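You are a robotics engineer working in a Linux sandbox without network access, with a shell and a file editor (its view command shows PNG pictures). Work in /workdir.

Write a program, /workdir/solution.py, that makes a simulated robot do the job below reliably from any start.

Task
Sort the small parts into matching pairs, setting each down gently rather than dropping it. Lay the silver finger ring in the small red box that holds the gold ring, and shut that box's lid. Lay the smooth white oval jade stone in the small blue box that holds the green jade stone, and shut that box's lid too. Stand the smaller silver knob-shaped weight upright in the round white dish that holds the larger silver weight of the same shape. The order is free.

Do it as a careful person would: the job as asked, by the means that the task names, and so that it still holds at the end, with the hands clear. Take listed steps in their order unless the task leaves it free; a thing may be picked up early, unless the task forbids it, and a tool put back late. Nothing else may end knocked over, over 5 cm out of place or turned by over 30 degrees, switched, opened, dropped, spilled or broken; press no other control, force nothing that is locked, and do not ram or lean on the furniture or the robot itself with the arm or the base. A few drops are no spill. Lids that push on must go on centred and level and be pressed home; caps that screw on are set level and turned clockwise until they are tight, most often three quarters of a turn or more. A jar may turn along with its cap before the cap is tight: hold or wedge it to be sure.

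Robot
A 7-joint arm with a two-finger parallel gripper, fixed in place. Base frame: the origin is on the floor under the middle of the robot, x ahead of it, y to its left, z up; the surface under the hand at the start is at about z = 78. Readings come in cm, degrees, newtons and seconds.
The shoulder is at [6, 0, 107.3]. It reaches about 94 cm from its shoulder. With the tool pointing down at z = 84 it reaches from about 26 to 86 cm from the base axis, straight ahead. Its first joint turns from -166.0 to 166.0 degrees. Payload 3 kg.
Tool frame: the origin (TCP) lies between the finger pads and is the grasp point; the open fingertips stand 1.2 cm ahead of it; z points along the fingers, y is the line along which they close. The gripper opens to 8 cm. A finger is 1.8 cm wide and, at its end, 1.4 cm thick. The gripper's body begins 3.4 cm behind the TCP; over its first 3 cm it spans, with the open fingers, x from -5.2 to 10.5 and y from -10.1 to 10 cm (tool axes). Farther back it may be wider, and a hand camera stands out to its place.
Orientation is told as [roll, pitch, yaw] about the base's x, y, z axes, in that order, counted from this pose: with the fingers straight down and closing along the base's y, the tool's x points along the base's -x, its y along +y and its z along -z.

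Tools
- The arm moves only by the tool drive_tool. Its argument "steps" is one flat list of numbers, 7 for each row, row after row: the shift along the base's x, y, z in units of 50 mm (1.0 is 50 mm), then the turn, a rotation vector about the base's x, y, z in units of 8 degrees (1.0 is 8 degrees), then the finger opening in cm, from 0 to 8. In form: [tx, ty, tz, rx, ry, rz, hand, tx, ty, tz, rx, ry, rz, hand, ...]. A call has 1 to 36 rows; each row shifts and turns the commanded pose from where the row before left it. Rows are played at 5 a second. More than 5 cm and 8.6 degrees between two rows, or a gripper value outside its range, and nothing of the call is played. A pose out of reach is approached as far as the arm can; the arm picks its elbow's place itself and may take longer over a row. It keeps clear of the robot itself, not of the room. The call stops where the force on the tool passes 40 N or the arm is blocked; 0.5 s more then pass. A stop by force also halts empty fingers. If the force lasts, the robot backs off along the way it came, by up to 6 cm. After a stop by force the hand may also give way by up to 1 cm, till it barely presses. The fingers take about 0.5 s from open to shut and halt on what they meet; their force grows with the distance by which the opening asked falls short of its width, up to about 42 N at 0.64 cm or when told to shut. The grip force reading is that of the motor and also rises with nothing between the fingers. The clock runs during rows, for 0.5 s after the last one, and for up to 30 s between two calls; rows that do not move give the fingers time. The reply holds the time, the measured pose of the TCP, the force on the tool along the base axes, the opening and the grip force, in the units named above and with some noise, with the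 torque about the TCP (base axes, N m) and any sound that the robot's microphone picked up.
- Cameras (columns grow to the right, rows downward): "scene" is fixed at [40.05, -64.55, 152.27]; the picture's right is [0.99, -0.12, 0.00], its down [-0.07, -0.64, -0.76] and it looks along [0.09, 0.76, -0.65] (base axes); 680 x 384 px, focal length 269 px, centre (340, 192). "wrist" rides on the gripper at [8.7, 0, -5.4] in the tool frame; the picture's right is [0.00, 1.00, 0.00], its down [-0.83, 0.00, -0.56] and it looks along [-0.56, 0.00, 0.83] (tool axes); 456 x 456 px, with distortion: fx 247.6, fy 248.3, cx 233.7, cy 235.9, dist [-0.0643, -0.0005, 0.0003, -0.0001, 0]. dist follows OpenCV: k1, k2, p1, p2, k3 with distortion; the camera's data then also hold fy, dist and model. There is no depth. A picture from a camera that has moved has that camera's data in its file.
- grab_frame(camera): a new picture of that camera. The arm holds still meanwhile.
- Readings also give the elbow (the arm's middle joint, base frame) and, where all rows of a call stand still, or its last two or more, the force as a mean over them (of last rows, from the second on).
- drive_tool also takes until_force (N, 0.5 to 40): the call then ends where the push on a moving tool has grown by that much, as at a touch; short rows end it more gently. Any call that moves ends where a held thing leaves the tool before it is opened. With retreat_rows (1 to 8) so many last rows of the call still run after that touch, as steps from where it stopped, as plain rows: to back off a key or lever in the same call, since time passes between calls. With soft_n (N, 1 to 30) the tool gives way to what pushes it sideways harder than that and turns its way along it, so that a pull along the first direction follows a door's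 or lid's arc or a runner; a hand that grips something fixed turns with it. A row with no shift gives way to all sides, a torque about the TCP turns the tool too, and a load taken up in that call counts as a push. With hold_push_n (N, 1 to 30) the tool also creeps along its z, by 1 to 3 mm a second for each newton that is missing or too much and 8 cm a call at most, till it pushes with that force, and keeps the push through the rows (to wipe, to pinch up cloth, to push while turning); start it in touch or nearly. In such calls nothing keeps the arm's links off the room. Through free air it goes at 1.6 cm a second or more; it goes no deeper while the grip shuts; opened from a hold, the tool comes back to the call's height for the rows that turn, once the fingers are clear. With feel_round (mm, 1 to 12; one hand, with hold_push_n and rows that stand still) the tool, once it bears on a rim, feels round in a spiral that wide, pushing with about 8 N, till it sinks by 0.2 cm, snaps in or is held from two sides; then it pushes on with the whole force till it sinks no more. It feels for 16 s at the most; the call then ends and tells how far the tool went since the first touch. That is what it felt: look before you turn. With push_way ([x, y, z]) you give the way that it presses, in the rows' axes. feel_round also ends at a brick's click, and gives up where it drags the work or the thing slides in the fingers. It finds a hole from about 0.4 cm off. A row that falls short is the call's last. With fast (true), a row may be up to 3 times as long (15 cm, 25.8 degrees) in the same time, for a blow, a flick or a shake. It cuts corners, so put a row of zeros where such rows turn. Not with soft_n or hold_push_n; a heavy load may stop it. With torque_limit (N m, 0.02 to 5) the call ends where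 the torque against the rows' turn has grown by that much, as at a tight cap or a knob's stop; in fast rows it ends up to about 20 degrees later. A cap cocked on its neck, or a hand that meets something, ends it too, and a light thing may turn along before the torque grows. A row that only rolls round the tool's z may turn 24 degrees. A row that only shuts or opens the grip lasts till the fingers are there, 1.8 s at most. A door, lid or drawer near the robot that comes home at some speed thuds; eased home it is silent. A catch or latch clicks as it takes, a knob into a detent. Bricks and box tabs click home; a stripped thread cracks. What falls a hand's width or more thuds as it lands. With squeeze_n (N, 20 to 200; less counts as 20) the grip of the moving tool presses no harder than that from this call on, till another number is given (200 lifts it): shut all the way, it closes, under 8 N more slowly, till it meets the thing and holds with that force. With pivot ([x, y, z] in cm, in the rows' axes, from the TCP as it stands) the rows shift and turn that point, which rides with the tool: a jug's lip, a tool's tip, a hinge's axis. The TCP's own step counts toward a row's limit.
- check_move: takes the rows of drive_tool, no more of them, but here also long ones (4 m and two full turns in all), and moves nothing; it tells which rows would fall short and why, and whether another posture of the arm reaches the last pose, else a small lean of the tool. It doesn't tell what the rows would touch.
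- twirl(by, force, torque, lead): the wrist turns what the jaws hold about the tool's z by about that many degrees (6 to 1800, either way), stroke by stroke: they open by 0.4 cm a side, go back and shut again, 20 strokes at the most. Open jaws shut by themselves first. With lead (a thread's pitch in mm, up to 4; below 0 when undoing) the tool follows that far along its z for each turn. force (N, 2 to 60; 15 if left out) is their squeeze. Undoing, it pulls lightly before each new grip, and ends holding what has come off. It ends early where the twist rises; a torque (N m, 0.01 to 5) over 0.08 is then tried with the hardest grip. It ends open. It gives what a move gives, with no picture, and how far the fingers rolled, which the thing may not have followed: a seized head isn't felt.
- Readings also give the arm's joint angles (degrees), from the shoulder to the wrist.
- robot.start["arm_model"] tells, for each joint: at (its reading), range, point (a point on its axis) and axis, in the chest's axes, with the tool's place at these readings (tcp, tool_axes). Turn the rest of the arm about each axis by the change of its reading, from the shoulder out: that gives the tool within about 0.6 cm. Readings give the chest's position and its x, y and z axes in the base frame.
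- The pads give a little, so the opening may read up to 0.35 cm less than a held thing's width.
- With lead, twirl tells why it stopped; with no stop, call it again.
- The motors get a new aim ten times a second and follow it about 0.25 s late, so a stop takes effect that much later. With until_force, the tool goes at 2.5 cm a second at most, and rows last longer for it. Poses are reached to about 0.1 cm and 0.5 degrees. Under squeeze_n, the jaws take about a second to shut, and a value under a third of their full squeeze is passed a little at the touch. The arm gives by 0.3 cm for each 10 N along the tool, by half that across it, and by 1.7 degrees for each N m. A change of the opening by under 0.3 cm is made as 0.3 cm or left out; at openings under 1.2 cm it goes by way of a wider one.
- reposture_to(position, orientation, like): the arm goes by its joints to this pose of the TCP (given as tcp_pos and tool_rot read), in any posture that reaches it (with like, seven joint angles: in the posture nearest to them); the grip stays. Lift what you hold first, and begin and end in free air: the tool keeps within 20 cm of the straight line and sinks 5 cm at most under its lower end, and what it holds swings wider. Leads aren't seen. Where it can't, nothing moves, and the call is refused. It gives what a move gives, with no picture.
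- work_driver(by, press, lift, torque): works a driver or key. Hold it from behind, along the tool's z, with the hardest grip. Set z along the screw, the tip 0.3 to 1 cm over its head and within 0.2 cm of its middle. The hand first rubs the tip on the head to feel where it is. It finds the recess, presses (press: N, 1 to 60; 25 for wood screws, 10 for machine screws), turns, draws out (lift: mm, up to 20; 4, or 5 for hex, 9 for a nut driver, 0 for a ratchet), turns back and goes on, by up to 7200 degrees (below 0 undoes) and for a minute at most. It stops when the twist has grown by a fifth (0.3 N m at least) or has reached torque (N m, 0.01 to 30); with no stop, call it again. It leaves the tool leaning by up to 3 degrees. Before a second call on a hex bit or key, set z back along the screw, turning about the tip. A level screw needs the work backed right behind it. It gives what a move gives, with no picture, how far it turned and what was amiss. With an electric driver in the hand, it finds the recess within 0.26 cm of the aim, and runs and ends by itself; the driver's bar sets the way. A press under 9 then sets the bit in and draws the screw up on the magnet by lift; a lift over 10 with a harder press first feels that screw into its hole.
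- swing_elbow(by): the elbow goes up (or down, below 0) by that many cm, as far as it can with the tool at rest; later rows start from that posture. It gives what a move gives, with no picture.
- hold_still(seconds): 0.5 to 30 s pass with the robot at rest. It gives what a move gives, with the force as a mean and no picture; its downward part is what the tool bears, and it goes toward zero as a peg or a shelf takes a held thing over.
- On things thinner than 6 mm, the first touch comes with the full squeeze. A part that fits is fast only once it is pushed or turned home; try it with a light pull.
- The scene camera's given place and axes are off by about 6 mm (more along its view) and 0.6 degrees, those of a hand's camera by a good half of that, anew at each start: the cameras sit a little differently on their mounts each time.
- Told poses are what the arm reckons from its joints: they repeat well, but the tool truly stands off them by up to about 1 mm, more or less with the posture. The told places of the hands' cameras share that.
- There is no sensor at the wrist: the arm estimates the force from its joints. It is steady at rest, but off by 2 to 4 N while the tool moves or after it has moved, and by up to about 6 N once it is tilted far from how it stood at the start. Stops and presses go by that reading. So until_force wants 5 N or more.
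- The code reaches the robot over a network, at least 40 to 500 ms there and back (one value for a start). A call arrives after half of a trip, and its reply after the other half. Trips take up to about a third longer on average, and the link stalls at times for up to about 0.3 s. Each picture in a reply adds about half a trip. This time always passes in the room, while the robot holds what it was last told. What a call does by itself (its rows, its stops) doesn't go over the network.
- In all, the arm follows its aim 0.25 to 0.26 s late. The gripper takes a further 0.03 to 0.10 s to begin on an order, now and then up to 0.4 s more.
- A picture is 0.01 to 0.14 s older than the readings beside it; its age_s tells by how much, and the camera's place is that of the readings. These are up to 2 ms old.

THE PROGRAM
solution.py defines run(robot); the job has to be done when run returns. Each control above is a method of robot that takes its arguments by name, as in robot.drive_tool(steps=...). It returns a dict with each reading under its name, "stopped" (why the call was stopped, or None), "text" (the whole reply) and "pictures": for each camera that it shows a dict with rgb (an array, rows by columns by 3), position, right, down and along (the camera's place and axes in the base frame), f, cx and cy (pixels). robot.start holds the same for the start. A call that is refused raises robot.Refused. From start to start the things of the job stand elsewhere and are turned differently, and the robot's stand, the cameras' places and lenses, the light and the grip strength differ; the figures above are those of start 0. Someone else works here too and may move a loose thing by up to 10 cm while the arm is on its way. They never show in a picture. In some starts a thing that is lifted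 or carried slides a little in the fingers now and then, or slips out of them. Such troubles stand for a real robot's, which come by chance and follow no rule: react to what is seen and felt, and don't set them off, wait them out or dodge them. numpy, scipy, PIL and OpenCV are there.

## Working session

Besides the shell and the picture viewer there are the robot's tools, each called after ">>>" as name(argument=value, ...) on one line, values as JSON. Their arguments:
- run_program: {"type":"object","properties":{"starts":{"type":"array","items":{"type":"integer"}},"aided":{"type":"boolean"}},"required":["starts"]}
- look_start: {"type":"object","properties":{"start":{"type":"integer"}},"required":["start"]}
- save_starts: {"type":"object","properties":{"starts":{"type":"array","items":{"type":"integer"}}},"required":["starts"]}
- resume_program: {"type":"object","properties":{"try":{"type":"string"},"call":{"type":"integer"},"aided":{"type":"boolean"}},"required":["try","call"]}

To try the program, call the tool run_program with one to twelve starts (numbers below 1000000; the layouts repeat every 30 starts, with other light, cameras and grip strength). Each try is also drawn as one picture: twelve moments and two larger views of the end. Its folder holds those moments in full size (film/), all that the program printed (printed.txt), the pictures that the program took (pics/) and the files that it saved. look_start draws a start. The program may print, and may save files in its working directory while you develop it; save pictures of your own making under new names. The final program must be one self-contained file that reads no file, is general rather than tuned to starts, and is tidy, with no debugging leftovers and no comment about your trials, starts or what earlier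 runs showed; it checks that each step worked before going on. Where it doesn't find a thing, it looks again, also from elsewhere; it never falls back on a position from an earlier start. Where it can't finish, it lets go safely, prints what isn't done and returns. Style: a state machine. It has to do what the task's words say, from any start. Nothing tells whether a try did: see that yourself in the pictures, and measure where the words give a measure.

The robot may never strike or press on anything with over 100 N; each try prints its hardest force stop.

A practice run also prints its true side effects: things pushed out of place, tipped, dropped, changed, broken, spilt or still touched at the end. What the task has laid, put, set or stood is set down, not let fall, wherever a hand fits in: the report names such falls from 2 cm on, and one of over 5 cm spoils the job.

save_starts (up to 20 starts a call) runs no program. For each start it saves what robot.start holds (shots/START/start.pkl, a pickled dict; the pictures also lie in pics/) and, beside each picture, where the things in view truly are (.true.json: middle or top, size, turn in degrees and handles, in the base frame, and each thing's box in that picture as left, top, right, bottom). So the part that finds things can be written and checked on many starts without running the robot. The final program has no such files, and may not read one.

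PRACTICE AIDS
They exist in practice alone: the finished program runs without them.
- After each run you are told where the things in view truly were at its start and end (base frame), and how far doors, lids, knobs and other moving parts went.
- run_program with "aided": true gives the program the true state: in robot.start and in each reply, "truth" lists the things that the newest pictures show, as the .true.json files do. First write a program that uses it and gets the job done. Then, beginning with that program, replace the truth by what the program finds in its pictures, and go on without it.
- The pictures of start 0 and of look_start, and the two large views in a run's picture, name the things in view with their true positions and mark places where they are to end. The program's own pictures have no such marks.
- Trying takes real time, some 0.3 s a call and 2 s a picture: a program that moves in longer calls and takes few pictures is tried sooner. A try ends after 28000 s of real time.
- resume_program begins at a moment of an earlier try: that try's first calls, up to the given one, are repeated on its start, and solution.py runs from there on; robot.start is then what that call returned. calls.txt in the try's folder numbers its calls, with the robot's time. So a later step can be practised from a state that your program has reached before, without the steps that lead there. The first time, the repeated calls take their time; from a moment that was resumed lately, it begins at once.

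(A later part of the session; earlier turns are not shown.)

View /workdir/dev/v1.png

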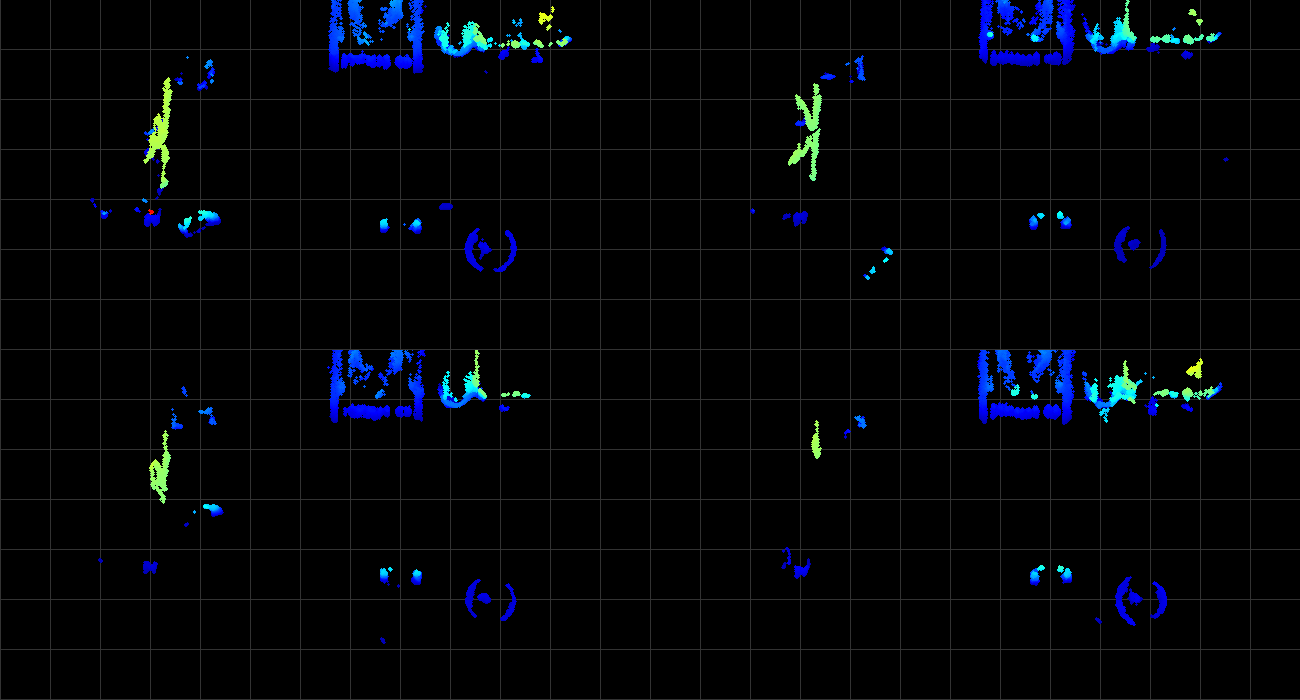

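```bash
cd /workdir && ls -la . dev runs | head -120
```

```text
.:
total 36
drwxr-xr-x  7 agent agent 4096 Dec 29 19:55 .
drwxr-xr-x 22 root  root  4096 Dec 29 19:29 ..
drwxr-xr-x  2 agent agent 4096 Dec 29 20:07 dev
drwxr-xr-x  2 agent agent 4096 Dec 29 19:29 pics
drwxr-xr-x 14 agent agent 4096 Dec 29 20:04 runs
drwxr-xr-x 32 agent agent 4096 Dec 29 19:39 shots
-rw-r--r--  1 agent agent 3413 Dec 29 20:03 solution.py
drwxr-xr-x  3 agent agent 4096 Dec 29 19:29 start0

dev:
total 14220
drwxr-xr-x 2 agent agent    4096 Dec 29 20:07 .
drwxr-xr-x 7 agent agent    4096 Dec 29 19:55 ..
-rw-r--r-- 1 agent agent    4551 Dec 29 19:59 cam.py
-rw-r--r-- 1 agent agent    3413 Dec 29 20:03 collect.py
-rw-r--r-- 1 agent agent    1762 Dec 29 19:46 lib0.py
-rw-r--r-- 1 agent agent    1780 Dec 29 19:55 lib1.py
-rw-r--r-- 1 agent agent     316 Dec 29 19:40 mont.py
-rw-r--r-- 1 agent agent     176 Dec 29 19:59 mount1.npy
-rw-r--r-- 1 agent agent 2495093 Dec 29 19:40 sc0.png
-rw-r--r-- 1 agent agent 2469572 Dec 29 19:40 sc1.png
-rw-r--r-- 1 agent agent 2622796 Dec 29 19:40 sc2.png
-rw-r--r-- 1 agent agent 2536202 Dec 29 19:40 sc3.png
-rw-r--r-- 1 agent agent 2403416 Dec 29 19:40 sc4.png
-rw-r--r-- 1 agent agent     381 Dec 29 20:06 sheet.py
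-rw-r--r-- 1 agent agent     466 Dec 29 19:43 showlog.py
-rw-r--r-- 1 agent agent    1179 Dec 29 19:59 t1.py
-rw-r--r-- 1 agent agent    2030 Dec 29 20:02 t2.py
-rw-r--r-- 1 agent agent    1911 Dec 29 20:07 t3.py
-rw-r--r-- 1 agent agent     856 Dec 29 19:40 tab.py
-rw-r--r-- 1 agent agent    1120 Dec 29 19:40 tab2.py
-rw-r--r-- 1 agent agent    1011 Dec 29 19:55 tab3.py
-rw-r--r-- 1 agent agent  104631 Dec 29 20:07 v1.png
-rw-r--r-- 1 agent agent 1843701 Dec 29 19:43 v2.png

runs:
total 56
drwxr-xr-x 14 agent agent 4096 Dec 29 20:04 .
drwxr-xr-x  7 agent agent 4096 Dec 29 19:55 ..
drwxr-xr-x  3 agent agent 4096 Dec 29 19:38 002_start1
drwxr-xr-x  4 agent agent 4096 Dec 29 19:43 004_start1
drwxr-xr-x  4 agent agent 4096 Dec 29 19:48 005_start1
drwxr-xr-x  4 agent agent 4096 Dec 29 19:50 006_start1
drwxr-xr-x  4 agent agent 4096 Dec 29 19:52 007_start1
drwxr-xr-x  4 agent agent 4096 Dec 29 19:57 008_start0
drwxr-xr-x  4 agent agent 4096 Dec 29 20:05 009_start1
drwxr-xr-x  4 agent agent 4096 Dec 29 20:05 009_start12
drwxr-xr-x  4 agent agent 4096 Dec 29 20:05 009_start14
drwxr-xr-x  4 agent agent 4096 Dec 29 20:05 009_start17
drwxr-xr-x  4 agent agent 4096 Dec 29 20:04 009_start19
drwxr-xr-x  4 agent agent 4096 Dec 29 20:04 009_start21
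```

```bash
cd /workdir && cat dev/cam.py && cat dev/collect.py
```

```text
import numpy as np, cv2
from scipy.spatial.transform import Rotation as Rot
from scipy.optimize import least_squares
class View:
    def __init__(s,p,mount=np.zeros(6)):
        s.rgb=p['rgb']; s.pic=p
        R=np.array([p['right'],p['down'],p['along']],float).T
        u,_,vt=np.linalg.svd(R); s.R0=u@vt; s.p0=np.array(p['position'],float)
        s.K=np.array([[p['f'],0,p['cx']-OFF],[0,p.get('fy',p['f']),p['cy']-OFF],[0,0,1.]]); s.D=np.array(p.get('dist',[0]*5),float)
        s.set(mount)
    def set(s,m):
        s.p=s.p0+s.R0@m[:3]; s.R=s.R0@Rot.from_rotvec(m[3:6]).as_matrix()
    def proj(s,X):
        c=(np.asarray(X,float)-s.p)@s.R; z=np.maximum(c[...,2],1e-3); x=c[...,0]/z; y=c[...,1]/z; r2=np.minimum(x*x+y*y,3.5)
        k1,k2,p1,p2,k3=s.D; f=1+r2*(k1+r2*(k2+r2*k3))
        return np.stack([s.K[0,0]*(x*f+2*p1*x*y+p2*(r2+2*x*x))+s.K[0,2],s.K[1,1]*(y*f+p1*(r2+2*y*y)+2*p2*x*y)+s.K[1,2]],-1)
    def ray(s,uv):
        n=cv2.undistortPointsIter(np.asarray(uv,float).reshape(-1,1,2),s.K,s.D,None,None,(3,30,1e-9)).reshape(-1,2)
        return np.c_[n,np.ones(len(n))]@s.R.T
    def hit(s,uv,z):
        r=s.ray(uv); return s.p+r*((z-s.p[2])/r[:,2:3])
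    def ortho(s,c,half,res,z):
        g=np.arange(-half,half+res/2,res); X,Y=np.meshgrid(c[0]+g,c[1]-g)
        uv=s.proj(np.stack([X,Y,np.full_like(X,z)],-1)).astype(np.float32)
        return cv2.remap(s.rgb,uv[...,0],uv[...,1],cv2.INTER_CUBIC),uv
OFF=0.0
def bundle(views,zt=78.,verbose=True):
    sift=cv2.SIFT_create(contrastThreshold=0.004); F=[]
    for v in views:
        m=np.full(v.rgb.shape[:2],255,np.uint8); m[298:]=0
        k,d=sift.detectAndCompute(cv2.cvtColor(v.rgb,cv2.COLOR_RGB2GRAY),m); uv=np.array([q.pt for q in k])-0.25
        F.append((uv,d,v.hit(uv,zt)))
    M=[]
    for i in range(len(views)):
        for j in range(i):
            for a,b in cv2.BFMatcher().knnMatch(F[i][1],F[j][1],k=2):
                if a.distance<0.8*b.distance and np.linalg.norm(F[i][2][a.queryIdx]-F[j][2][a.trainIdx])<2.5: M.append((i,j,*F[i][0][a.queryIdx],*F[j][0][a.trainIdx]))
    M=np.array(M); 
    def res(m):
        A=np.zeros((len(M),3));B=A.copy()
        for k,v in enumerate(views):
            v.set(m); a=M[:,0]==k; b=M[:,1]==k
            if a.any():A[a]=v.hit(M[a,2:4],zt)
            if b.any():B[b]=v.hit(M[b,4:6],zt)
        return (A-B)[:,:2].ravel()
    m=np.zeros(6)
    for fs in (0.3,0.1,0.04): m=least_squares(res,m,loss='cauchy',f_scale=fs,x_scale=[1,1,1,.03,.03,.03]).x
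    r=np.linalg.norm(res(m).reshape(-1,2),axis=1)
    if verbose: print(len(M),'inl',(r<0.08).sum(),'med',np.median(r).round(3),m[:3].round(3),np.degrees(m[3:]).round(2))
    return m
def feats(v):
    if not hasattr(v,'F'):
        sift=cv2.SIFT_create(contrastThreshold=0.008)
        m=np.full(v.rgb.shape[:2],255,np.uint8); m[296:]=0; m[:430,150:310]=255 if v.open else m[:430,150:310]
        k,d=sift.detectAndCompute(cv2.cvtColor(v.rgb,cv2.COLOR_RGB2GRAY),m); uv=np.array([q.pt for q in k])-0.25
        n=cv2.undistortPointsIter(uv.reshape(-1,1,2),v.K,v.D,None,None,(3,30,1e-9)).reshape(-1,2); n=np.c_[n,np.ones(len(n))]
        v.F=(n/np.linalg.norm(n,axis=1,keepdims=True),d)
    return v.F
View.open=False
def bundle2(views,verbose=True):
    A=[];B=[];I=[];J=[]
    for i in range(len(views)):
        for j in range(i):
            (a,da),(b,db)=feats(views[i]),feats(views[j])
            if np.linalg.norm(views[i].p0-views[j].p0)<3: continue
            for m,n in cv2.BFMatcher().knnMatch(da,db,k=2):
                if m.distance<0.75*n.distance: A.append(a[m.queryIdx]);B.append(b[m.trainIdx]);I.append(i);J.append(j)
    A=np.array(A);B=np.array(B);I=np.array(I);J=np.array(J)
    R0=np.array([v.R0 for v in views]);P0=np.array([v.p0 for v in views])
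    def epi(m):
        R=R0@Rot.from_rotvec(m[3:]).as_matrix();P=P0+R0@m[:3]
        a=np.einsum('nij,nj->ni',R[I],A);b=np.einsum('nij,nj->ni',R[J],B);t=P[J]-P[I]
        na=np.cross(t,a);nb=np.cross(t,b)
        return 248*(na*b).sum(1)/np.sqrt((na**2).sum(1)+(nb**2).sum(1))
    m=np.zeros(6); k=np.abs(epi(m))<10; A,B,I,J=A[k],B[k],I[k],J[k]
    sg=np.array([.3,.3,.3,.005,.005,.005])
    for fs in (2,0.8,0.3):
        o=least_squares(lambda m:np.r_[epi(m),0.3*m/sg],m,loss='cauchy',f_scale=fs,x_scale=sg);m=o.x
    r=np.abs(epi(m)); sd=0.3*np.sqrt(np.diag(np.linalg.pinv(o.jac.T@o.jac)))
    if verbose: print(len(r),'inl',(r<0.6).sum(),'med',np.median(r).round(3),m[:3].round(3),np.degrees(m[3:]).round(2),'sd',sd[:3].round(3),np.degrees(sd[3:]).round(2))
    for v in views: v.set(m)
    return m
import numpy as np, pickle
from scipy.spatial.transform import Rotation as Rot
R0=np.diag([-1.,1,-1]); SH=np.array([6.,0])
def rot(yaw,lean): return Rot.from_euler('yz',[-lean,yaw],degrees=True).as_matrix()@R0
def u(a): return np.array([np.cos(np.radians(a)),np.sin(np.radians(a))])
def az(p): return np.degrees(np.arctan2(p[1],p[0]-6))
class A:
    def __init__(s,r):
        s.r=r; s.L=r.start; s.q=np.array([*s.L['tcp_pos'],0.,0.]); s.log=[]; s.truth={}; s.add(r.start); s.g=8.
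    def add(s,L):
        for t in L.get('truth',[]): s.truth[(t['name'],tuple(t.get('centre',t.get('top'))))]=t
    def go(s,xy,z,yaw,lean=0,g=None):
        if g is not None: s.g=g
        yaw=az(xy)+(yaw-az(xy)+119)%360-119
        q=np.array([*xy,z,yaw,lean],float); d=q-s.q
        n=int(max(1,np.ceil(np.linalg.norm(d[:3])/3.5),np.ceil(np.hypot(d[3],d[4])/7.5))); rows=[]
        for i in range(n):
            a,b=s.q+d*i/n,s.q+d*(i+1)/n
            rows.append([*((b-a)[:3]/5),*(Rot.from_matrix(rot(*b[3:])@rot(*a[3:]).T).as_rotvec(degrees=True)/8),s.g])
        for i in range(0,n,36): s.L=s.r.drive_tool(steps=[float(v) for r in rows[i:i+36] for v in r])
        s.q=q
        if s.L['stopped'] or np.linalg.norm(q[:3]-s.L['tcp_pos'])>0.4: print('!!',q.round(1),s.L['tcp_pos'],s.L['tool_rot'],s.L['text'][-200:]); raise RuntimeError
        if abs(s.L['joint angles'][2])>40: print('swing',q.round(1),s.L['joint angles'],s.L['elbow'])
    def snap(s,name):
        r=s.r.grab_frame(camera='wrist'); s.add(r); s.log.append((name,r['pictures']['wrist'],{k:s.L[k] for k in ('tcp_pos','tool_rot','gripper_width','joint angles')}))
def run(robot):
    a=A(robot)
    try: go(a)
    except RuntimeError: pass
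    pickle.dump((a.log,list(a.truth.values())),open('log.pkl','wb'))
def go(a):
    T=lambda n:[t for t in a.truth.values() if t['name']==n]
    a0=az(a.q); a.go(SH+29*u(a0),a.q[2],0)
    for d in (35,0,-35):
        b=np.clip(a0,-65,65)+d; a.go(SH+29*u(b),112,b,5); a.snap('wide')
    bl=T('blue box lid')[0]; bb=min(T('stone box'),key=lambda t:np.hypot(*(np.array(t['centre'])-bl['centre'])[:2]))
    N=bb['yaw']+90; n=u(N); t=u(N-90); d=(np.array(bb['centre'][:2])-SH)@n-14
    for s in np.arange(-24,70,11):
        p=SH+n*(d+0)+t*s
        if az(p)<113 and np.hypot(*(p-SH))<78: a.go(p,99,N,10); a.snap('front')
    for s in np.arange(60,-5,-15):
        p=SH+n*(d+16)+t*s
        if np.hypot(*(p-SH))<76: a.go(p,99,N,-15); a.snap('top')
    def near(c,name,yaw,low):
        c=np.array(c[:2]); r=np.hypot(*(c-SH)); lean=max(0,(r-77)*2.6)
        a.go(c-3*u(yaw),92,yaw,min(lean,25)); a.snap(name)
        lids=[np.array(t['centre'][:2]) for t in T('blue box lid')+T('red box lid')]
        if low and min(np.hypot(*(l-c)) for l in lids)>(14 if name!='box' else 0):
            a.go(c-(2 if name=='box' else 1)*u(yaw),low,yaw,lean); a.snap(name+'_low'); a.go(c-3*u(yaw),92,yaw,min(lean,25))
    w=[t for t in T('test weight') if t['size'][2]<3.5][0]['centre']; near(w,'weight',az(w),86)
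    dd=T('gel dish')[0]['top']; near(dd,'dish',az(dd)+15,87)
    j=[t for t in T('jade stone') if t['size'][0]>3.1][0]['centre']; near(j,'jade',N+15,85)
    near(bb['centre'],'box',N,85)
    r=[t for t in T('ring') if t['centre'][2]<78.6]
    if r: near(r[0]['centre'],'ring',az(r[0]['centre'])+60,84)
    rb=[t for t in T('stone box') if t is not bb and t['centre']!=bb['centre']][0]; near(rb['centre'],'box',rb['yaw']+90,85)
```

```bash
cd /workdir && cat dev/t3.py dev/t2.py dev/tab2.py dev/sheet.py && python dev/tab2.py && cat shots/0/pics/*wrist*.true.json | head -c 3000
```

```text
import sys; sys.path.insert(0,'dev')
from cam import *; import pickle,time
def cloud(V):
    sg=cv2.StereoSGBM_create(0,192,5,P1=200,P2=1600,disp12MaxDiff=1,uniquenessRatio=10,speckleWindowSize=60,speckleRange=2,mode=cv2.STEREO_SGBM_MODE_HH)
    U=[]
    for v in V:
        g=cv2.GaussianBlur(cv2.cvtColor(v.rgb,cv2.COLOR_RGB2GRAY),(0,0),0.8); g=np.uint8(255*np.sqrt(g/255))
        U.append(cv2.undistort(g,v.K,v.D))
    pad=lambda a:cv2.copyMakeBorder(a,0,0,192,0,cv2.BORDER_CONSTANT)
    def disp(i,j):
        b=(V[j].p-V[i].p)@V[i].R[:,0]; f=1 if b>0 else -1
        d=sg.compute(pad(U[i][:,::f]),pad(U[j][:,::f]))[:,192:][:,::f]/16
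        return d/abs(b)
    P=[]
    hand=np.zeros((456,456),bool); hand[300:,:145]=1; hand[300:,320:]=1; hand[430:]=1
    for i in range(1,len(V)-1):
        a,b=disp(i,i-1),disp(i,i+1); gx=np.abs(cv2.Sobel(U[i],cv2.CV_32F,1,0))/8
        ok=(a>2)&(abs(a-b)<0.2)&~hand&(cv2.blur(gx,(3,3))>2.5)
        r,c=np.nonzero(ok); v=V[i]; z=v.K[0,0]/((a+b)/2)[ok]
        P.append(np.c_[(c-v.K[0,2])/v.K[0,0]*z,(r-v.K[1,2])/v.K[1,1]*z,z]@v.R.T+v.p)
    return np.vstack(P)
ims=[]
for s,bb,yaw in ((14,(49,-37),-90),(12,(64.3,12),-45),(19,(42,54),0),(17,(37,54),0)):
    log,T=pickle.load(open(f'runs/009_start{s}/log.pkl','rb'))
    t=time.time();P=cloud([View(p) for n,p,_ in log if n=='front']); print(len(P),time.time()-t)
    P[:,:2]=(P[:,:2]-bb)@Rot.from_euler('z',yaw,degrees=True).as_matrix()[:2,:2]
    P=P[P[:,2]>81]; P=P[np.argsort(P[:,2])]
    im=np.zeros((350,650,3),np.uint8)
    for u in range(-80,50,10): im[:,(u+80)*5]=50
    for v in range(-20,50,10): im[349-(v+20)*5]=50
    col=cv2.applyColorMap(np.uint8(np.clip((P[:,2]-80)*12,0,255))[:,None],cv2.COLORMAP_JET)[:,0]
    for p,c in zip(P,col): cv2.circle(im,(int((p[0]+80)*5),349-int((p[1]+20)*5)),1,c.tolist(),-1)
    ims.append(im)
cv2.imwrite('dev/v1.png',np.vstack([np.hstack(ims[:2]),np.hstack(ims[2:])]))
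import sys; sys.path.insert(0,'dev')
from cam import *; import pickle, itertools
from lib0 import rot_of
def draw(im,v,P,S,o,col):
    uv=((v.proj(P)+0.5-o)*S-0.5)
    for i in range(8):
        for b in (1,2,4):
            if not i&b: cv2.line(im,tuple(np.int32(uv[i]*16)),tuple(np.int32(uv[i|b]*16)),col,1,cv2.LINE_AA,4)
def bx(x,y,z): return np.array(list(itertools.product(x,y,z)),float)
ims=[]
for s in (2,25,20):
    d=pickle.load(open(f'shots/{s}/start.pkl','rb')); v=View(d['pictures']['scene']); p=np.array(d['tcp_pos']);R=rot_of(d['tool_rot'])
    c=v.proj(p+R@[2,0,-6]); o=np.int32(c-[55,55]); o=np.maximum(o,0); S=4.5
    im=cv2.resize(v.rgb[o[1]:o[1]+110,o[0]:o[0]+110,::-1],None,fx=S,fy=S,interpolation=cv2.INTER_CUBIC)
    draw(im,v,bx((-3.2,3.2),(-10,10),(-3.4,-10))@R.T+p,S,o,(0,255,0))
    C=np.array([[0,1,0],[-.83,0,-.56],[-.56,0,.83]])
    draw(im,v,(bx((-2.1,2.1),(-2.1,2.1),(0,-2.6))@C+[8.7,0,-5.4])@R.T+p,S,o,(0,255,255))
    draw(im,v,bx((-.9,.9),(4,5.4),(1.2,-.7))@R.T+p,S,o,(0,0,255));draw(im,v,bx((-.9,.9),(-4,-5.4),(1.2,-.7))@R.T+p,S,o,(0,0,255))
    ims.append(im)
D=dict(x for r in ('004_start1','005_start1') for x in pickle.load(open(f'runs/{r}/log.pkl','rb')))
m=np.load('dev/mount1.npy')
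for n,c,yaw,w in (('a',(37,54),0,150),('blue2',(37,54),0,250),('red2',(2,52.6),-139,180)):
    v=View(D[n]['pictures']['wrist'],m); Rb=Rot.from_euler('z',yaw,degrees=True).as_matrix(); c=np.array([*c,78])
    o=np.maximum(np.int32(v.proj(c+Rb@[0,3.5,4.5])-w/2),0); S=495/w
    im=cv2.resize(v.rgb[o[1]:o[1]+w,o[0]:o[0]+w,::-1],(495,495),interpolation=cv2.INTER_CUBIC); im=np.uint8(255*(im/255)**0.6)
    draw(im,v,bx((-3.5,3.5),(-3.5,3.5),(0,2.6))@Rb.T+c,S,o,(0,255,0))
    Rl=Rot.from_euler('x',-105,degrees=True).as_matrix()
    draw(im,v,(bx((-3.5,3.5),(-7.1,-.1),(0,1.2))@Rl.T+[0,3.6,2.7])@Rb.T+c,S,o,(0,255,255))
    draw(im,v,(bx((-2,2),(-8.6,-7.1),(0.55,0.95))@Rl.T+[0,3.6,2.7])@Rb.T+c,S,o,(255,0,255))
    ims.append(im)
cv2.imwrite('dev/v1.png',np.vstack([np.hstack(ims[:3]),np.hstack(ims[3:])]))
import json,pickle,numpy as np
for s in range(30):
    d=pickle.load(open(f'shots/{s}/start.pkl','rb'))
    th={}
    for c in ('scene','wrist'):
        for t in json.load(open(f'shots/{s}/pics/000_{c}.true.json'))['things']:
            th[(t['name'],tuple(t.get('centre',t.get('top'))))]=t
    L=list(th.values())
    bl=[t for t in L if t['name']=='blue box lid'][0]
    boxes=[t for t in L if t['name']=='stone box']
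    bb=min(boxes,key=lambda t:np.hypot(*(np.array(t['centre'])-bl['centre'])[:2]))
    a=np.radians(bb['yaw']);R=np.array([[np.cos(a),np.sin(a)],[-np.sin(a),np.cos(a)]])
    f=lambda p:np.round(R@(np.array(p[:2])-bb['centre'][:2]),1).tolist()
    rb=[t for t in boxes if t is not bb]
    ring=[t for t in L if t['name']=='ring' and t['centre'][2]<78.6]
    w=[t for t in L if t['name']=='test weight' and t['size'][2]<3.5]
    print(s,'blue',bb['centre'][:2],bb['yaw'],'robot',f([0,0]),'tcp',f(d['tcp_pos']),d['tcp_pos'][2],'| red',[(f(t['centre']),t['yaw']-bb['yaw']) for t in rb],'ring',[f(t['centre']) for t in ring],'w',[f(t['centre']) for t in w], 'cam',f(d['pictures']['scene']['position']))
import pickle,sys,cv2,numpy as np
log,truth=pickle.load(open(sys.argv[1],'rb'))
names=sys.argv[2].split(','); S=int(sys.argv[3]); C=int(sys.argv[4])
ims=[cv2.resize(p['rgb'][:,:,::-1],(S,S),interpolation=cv2.INTER_AREA) for n,p,_ in log if n in names]
while len(ims)%C: ims.append(ims[0]*0)
cv2.imwrite('dev/v1.png',np.vstack([np.hstack(ims[i:i+C]) for i in range(0,len(ims),C)]))
0 blue [47.0, 59.0] 0.0 robot [-47.0, -59.0] tcp [-46.4, -3.1] 103.92 | red [([-26.2, 6.8], 60.0)] ring [[-11.6, -6.9]] w [[10.8, 2.2]] cam [-7.0, -123.6]
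1 blue [37.0, 54.0] 0.0 robot [-37.0, -54.0] tcp [-5.2, -15.2] 101.86 | red [([-35.0, -1.4], -139.0)] ring [[0.1, -9.8]] w [[-9.1, -11.5]] cam [3.1, 10.9]
2 blue [42.0, 49.0] 0.0 robot [-42.0, -49.0] tcp [-0.1, -21.2] 109.41 | red [([-12.9, 7.0], 159.0)] ring [[-29.9, -12.4]] w [[-15.0, -6.0]] cam [-20.0, 15.8]
3 blue [54.0, -42.0] -90.0 robot [-42.0, -54.0] tcp [10.4, -35.3] 105.64 | red [([-38.6, -7.6], 94.0)] ring [[-28.3, 6.8]] w [[-7.5, 3.1]] cam [22.7, -14.1]
4 blue [42.0, 59.0] 0.0 robot [-42.0, -59.0] tcp [-1.3, -32.6] 104.32 | red [([-33.4, -8.2], -27.0)] ring [[7.3, -5.7]] w [[-8.8, 8.5]] cam [-36.8, 5.7]
5 blue [42.0, 54.0] 0.0 robot [-42.0, -54.0] tcp [-32.8, -4.5] 111.06 | red [([-25.7, 2.8], 157.0)] ring [[-31.3, -11.9]] w [[26.2, 1.5]] cam [-2.0, 10.9]
6 blue [47.0, 49.0] 0.0 robot [-47.0, -49.0] tcp [-51.5, -8.2] 110.05 | red [([-24.8, 1.9], -69.0)] ring [[-23.6, -5.8]] w [[13.9, 11.8]] cam [-6.7, -113.5]
7 blue [42.0, 54.0] 0.0 robot [-42.0, -54.0] tcp [-22.4, -20.4] 110.35 | red [([-28.1, 8.3], 8.0)] ring [[-24.2, -4.0]] w [[13.8, -10.2]] cam [-36.8, -4.0]
8 blue [42.0, 59.0] 0.0 robot [-42.0, -59.0] tcp [-0.1, -22.5] 103.41 | red [([-29.2, -10.1], 124.0)] ring [[-24.2, 4.1]] w [[-7.2, 0.4]] cam [-19.8, -8.9]
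9 blue [47.0, 54.0] 0.0 robot [-47.0, -54.0] tcp [-2.8, -32.6] 112.37 | red [([-26.7, 1.7], -179.0)] ring [[-8.4, 0.8]] w [[13.1, 8.5]] cam [-24.8, 10.8]
10 blue [42.0, 54.0] 0.0 robot [-42.0, -54.0] tcp [-6.6, -10.5] 103.21 | red [([-26.6, 2.9], 107.0)] ring [[9.9, 2.6]] w [[-13.3, -8.0]] cam [-36.8, 11.1]
11 blue [42.0, 54.0] 0.0 robot [-42.0, -54.0] tcp [-21.4, -16.7] 105.09 | red [([-9.4, 6.4], 66.0)] ring [[-15.8, -11.9]] w [[26.9, -7.9]] cam [-36.9, 10.9]
12 blue [64.3, 12.0] -45.0 robot [-37.0, -54.0] tcp [-43.2, -3.7] 108.71 | red [([-39.0, 0.2], -129.0)] ring [[-10.9, 5.1]] w [[-8.3, -1.5]] cam [12.7, -95.9]
13 blue [42.0, 54.0] 0.0 robot [-42.0, -54.0] tcp [-30.0, -7.2] 104.74 | red [([-10.9, 3.0], 74.0)] ring [[3.3, -12.1]] w [[29.0, 0.9]] cam [-2.1, 10.8]
14 blue [49.0, -37.0] -90.0 robot [-37.0, -49.0] tcp [-11.3, -5.4] 105.58 | red [([-38.1, 0.8], 27.0)] ring [[-21.8, 9.5]] w [[9.0, 8.2]] cam [12.7, -43.7]
15 blue [37.0, 59.0] 0.0 robot [-37.0, -59.0] tcp [-41.0, -9.1] 107.33 | red [([-23.5, -9.5], -171.0)] ring [[-8.3, 1.2]] w [[10.5, 8.3]] cam [2.8, 6.0]
16 blue [60.8, 8.5] -45.0 robot [-37.0, -49.0] tcp [-45.0, -1.1] 105.28 | red [([-31.0, -1.3], 82.0)] ring [[-18.0, -5.2]] w [[26.5, -9.1]] cam [12.2, -91.0]
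17 blue [37.0, 54.0] 0.0 robot [-37.0, -54.0] tcp [-27.2, -4.2] 102.65 | red [([-34.7, -9.2], -160.0)] ring [[-2.2, 7.3]] w [[8.8, -4.5]] cam [2.8, 10.9]
18 blue [42.0, 54.0] 0.0 robot [-42.0, -54.0] tcp [-5.0, -22.6] 108.11 | red [([-23.2, 7.8], -24.0)] ring [[-32.1, -7.8]] w [[31.1, -1.8]] cam [-2.1, 11.0]
19 blue [42.0, 54.0] 0.0 robot [-42.0, -54.0] tcp [-53.6, -6.1] 106.03 | red [([-37.2, 11.7], 32.0)] ring [[-4.3, 6.8]] w [[-4.2, -8.5]] cam [-20.1, 10.8]
20 blue [67.9, 15.6] -45.0 robot [-37.0, -59.0] tcp [0.4, -34.5] 106.05 | red [([-25.2, -6.9], 57.0)] ring [[-29.1, 2.6]] w [[4.2, 6.4]] cam [-43.9, 4.3]
21 blue [47.0, 59.0] 0.0 robot [-47.0, -59.0] tcp [-7.6, -47.4] 112.53 | red [([-35.6, 0.3], 63.0)] ring [[1.9, -10.8]] w [[26.7, -1.1]] cam [-41.7, 5.9]
22 blue [37.0, 59.0] 0.0 robot [-37.0, -59.0] tcp [-29.6, -21.7] 108.72 | red [([-27.3, 3.2], 10.0)] ring [[-5.3, 8.0]] w [[0.4, 10.1]] cam [-15.1, 5.8]
23 blue [47.0, 49.0] 0.0 robot [-47.0, -49.0] tcp [0.5, -19.6] 109.19 | red [([-28.1, -0.8], -77.0)] ring [[-18.2, 9.6]] w [[25.6, -12.3]] cam [-24.8, 15.9]
24 blue [64.3, 4.9] -45.0 robot [-42.0, -48.9] tcp [-7.4, -15.0] 104.67 | red [([-31.5, -3.1], 122.0)] ring [[-2.1, 9.0]] w [[30.9, -4.3]] cam [-84.1, 0.8]
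25 blue [37.0, 49.0] 0.0 robot [-37.0, -49.0] tcp [-1.2, -16.2] 110.92 | red [([-28.1, -1.3], 69.0)] ring [] w [[17.2, -12.2]] cam [-32.0, 15.8]
26 blue [42.0, 54.0] 0.0 robot [-42.0, -54.0] tcp [-24.3, -8.0] 111.04 | red [([-16.6, -5.2], 141.0)] ring [[6.9, 0.8]] w [[7.4, 9.9]] cam [-2.2, 10.7]
27 blue [47.0, 54.0] 0.0 robot [-47.0, -54.0] tcp [-26.1, -6.1] 107.48 | red [([-37.4, 5.6], -40.0)] ring [[-10.8, -11.1]] w [[-10.1, 7.3]] cam [-6.8, -118.6]
28 blue [47.0, 54.0] 0.0 robot [-47.0, -54.0] tcp [-7.6, -42.3] 104.24 | red [([-37.8, 2.1], -25.0)] ring [[9.9, -1.8]] w [[10.7, 5.6]] cam [-24.7, 10.9]
29 blue [37.0, 49.0] 0.0 robot [-37.0, -49.0] tcp [-21.0, 3.5] 106.71 | red [([-31.6, 9.1], -51.0)] ring [[-9.9, -3.2]] w [[13.4, 11.0]] cam [2.8, -113.4]
{"time_s": 0.0, "things": [{"name": "ring", "centre": [35.4, 52.1, 78.4], "size": [2.2, 2.7, 0.8], "yaw": -166.0, "tilt": 0, "foot_top_z": [78.0, 78.8], "box": [210, 322, 223, 331]}, {"name": "stone box", "centre": [20.8, 65.8, 79.3], "size": [7.0, 7.0, 2.6], "yaw": 60.0, "tilt": 0, "foot_top_z": [78.0, 80.6], "box": [266, 254, 319, 302]}, {"name": "red box lid", "centre": [16.2, 68.5, 84.5], "handles": [[15.2, 69.0, 88.3]], "moves": "turns", "axis": [-0.5, -0.87, 0.0], "pivot": [17.7, 67.6, 80.7], "now": 105.0, "shut_open": [0.0, 105.0], "box": [292, 258, 354, 306]}, {"name": "jade stone", "centre": [30.4, 81.3, 78.9], "size": [3.2, 1.9, 1.1], "yaw": 148.0, "tilt": 0, "foot_top_z": [78.4, 79.5], "box": [360, 305, 371, 312]}, {"name": "stone box", "centre": [47.0, 59.0, 79.3], "size": [7.0, 7.0, 2.6], "yaw": 0.0, "tilt": 0, "foot_top_z": [78.0, 80.6], "box": [234, 348, 265, 374]}, {"name": "blue box lid", "centre": [47.0, 64.3, 84.5], "handles": [[47.0, 65.4, 88.3]], "moves": "turns", "axis": [-1.0, 0.0, 0.0], "pivot": [47.0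, 62.6, 80.7], "now": 105.0, "shut_open": [0.0, 105.0], "box": [263, 358, 286, 409]}, {"name": "test weight", "centre": [57.8, 61.2, 79.6], "size": [1.8, 1.8, 3.2], "yaw": -152.0, "tilt": 0, "foot_top_z": [78.0, 81.2], "box": [251, 376, 259, 391]}, {"name": "gel dish", "top": [65.0, 59.0, 78.4], "size": [5.7, 5.7], "yaw": 0.0}, {"name": "focus knob", "centre": [-9.8, 68.5, 97.7], "handles": [[-4.3, 68.5, 97.7]], "moves": "turns", "axis": [1.0, 0.0, 0.0], "pivot": [-9.8, 68.5, 97.7], "now": -0.8, "shut_open": [-90.0, 180.0], "box": [409, 124, 493, 225]}, {"name": "microscope head", "centre": [-11.1, 75.2, 112.2], "moves": "slides", "axis": [0.0, 0.0, 1.0], "now": -0.0, "shut_open": [-0.6, 1.2]}, {"name": "microscope lamp switch", "centre": [-2.8, 64.4, 81.5], "handles": [[-2.8, 65.1, 82.1]], "moves": "turns", "axis": [-1.0, 0.0, 0.0], "pivot": [-2.8, 64.5, 81.2], "now": -12.0, "shut_open": [-12.0, 12.0], "box": [301, 127, 327, 144]}, {"name": "gem microscope", "centre": [-8.7, 80.5, 91.1], "size": [19.4, 37.1, 26.2], "yaw": 0.0, "tilt": 0, "foot_top_z": [78.0, 104.2], "box": [284, -23, 493, 195]}, {"name": "ring", "centre": [20.4, 64.7, 78.8], "size": [2.2, 2.7, 0.8], "yaw": 60.0, "tilt": 0, "foot_top_z": [78.4, 79.2], "box": [282, 268, 294, 281]}, {"name": "test ticket", "centre": [22.0, 78.5, 78.0], "size": [7.4, 10.5, 0.0], "yaw": 3.0, "tilt": 0, "foot_top_z": [78.0, 78.0], "box": [332, 260, 396, 292]}, {"name": "paper cup", "centre": [5.7, 93.8, 81.5], "size": [8.4, 8.2, 7.1], "yaw": 0.0, "tilt": 0, "foot_top_z": [78.0, 85.1], "box": [485, 225, 493, 234]}]}
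```

View /workdir/dev/v1.png

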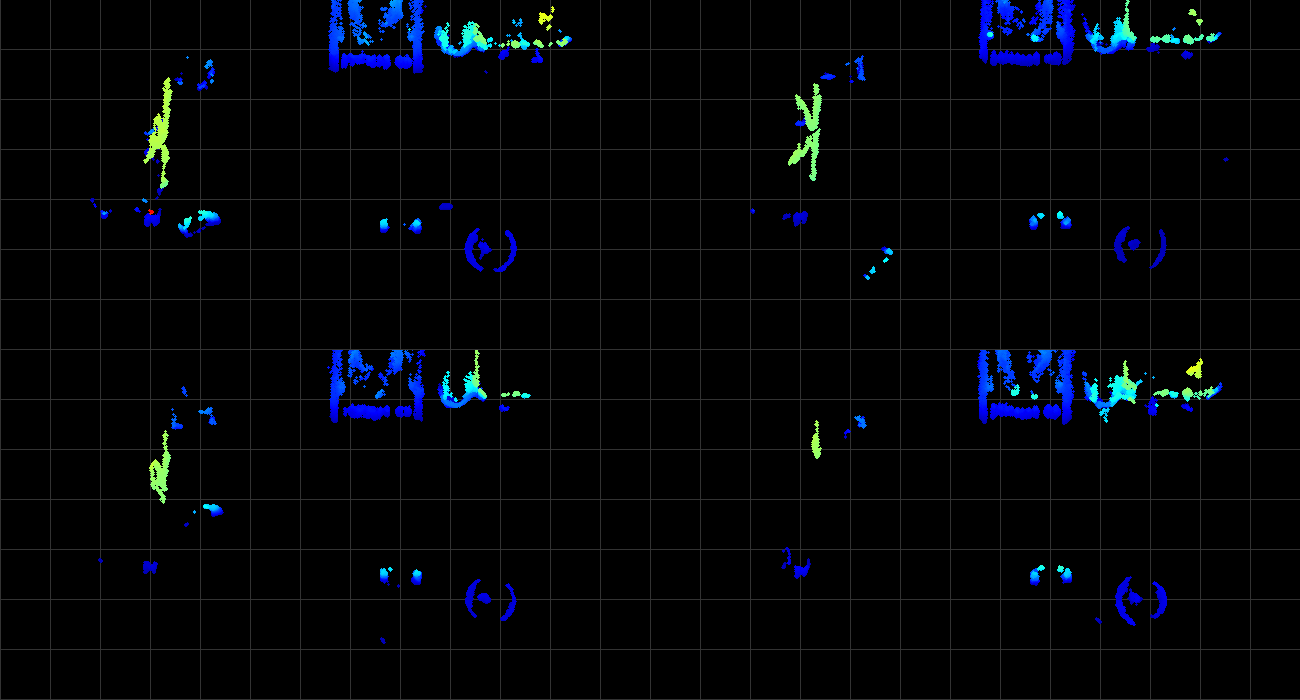

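```bash
cd /workdir && python dev/sheet.py runs/009_start14/log.pkl wide,front,top 330 5 && cp dev/v1.png dev/v2.png && python dev/sheet.py runs/009_start17/log.pkl weight,weight_low,dish,dish_low,jade,jade_low,box,box_low,ring,ring_low 400 4
```

```text
(no output)
```

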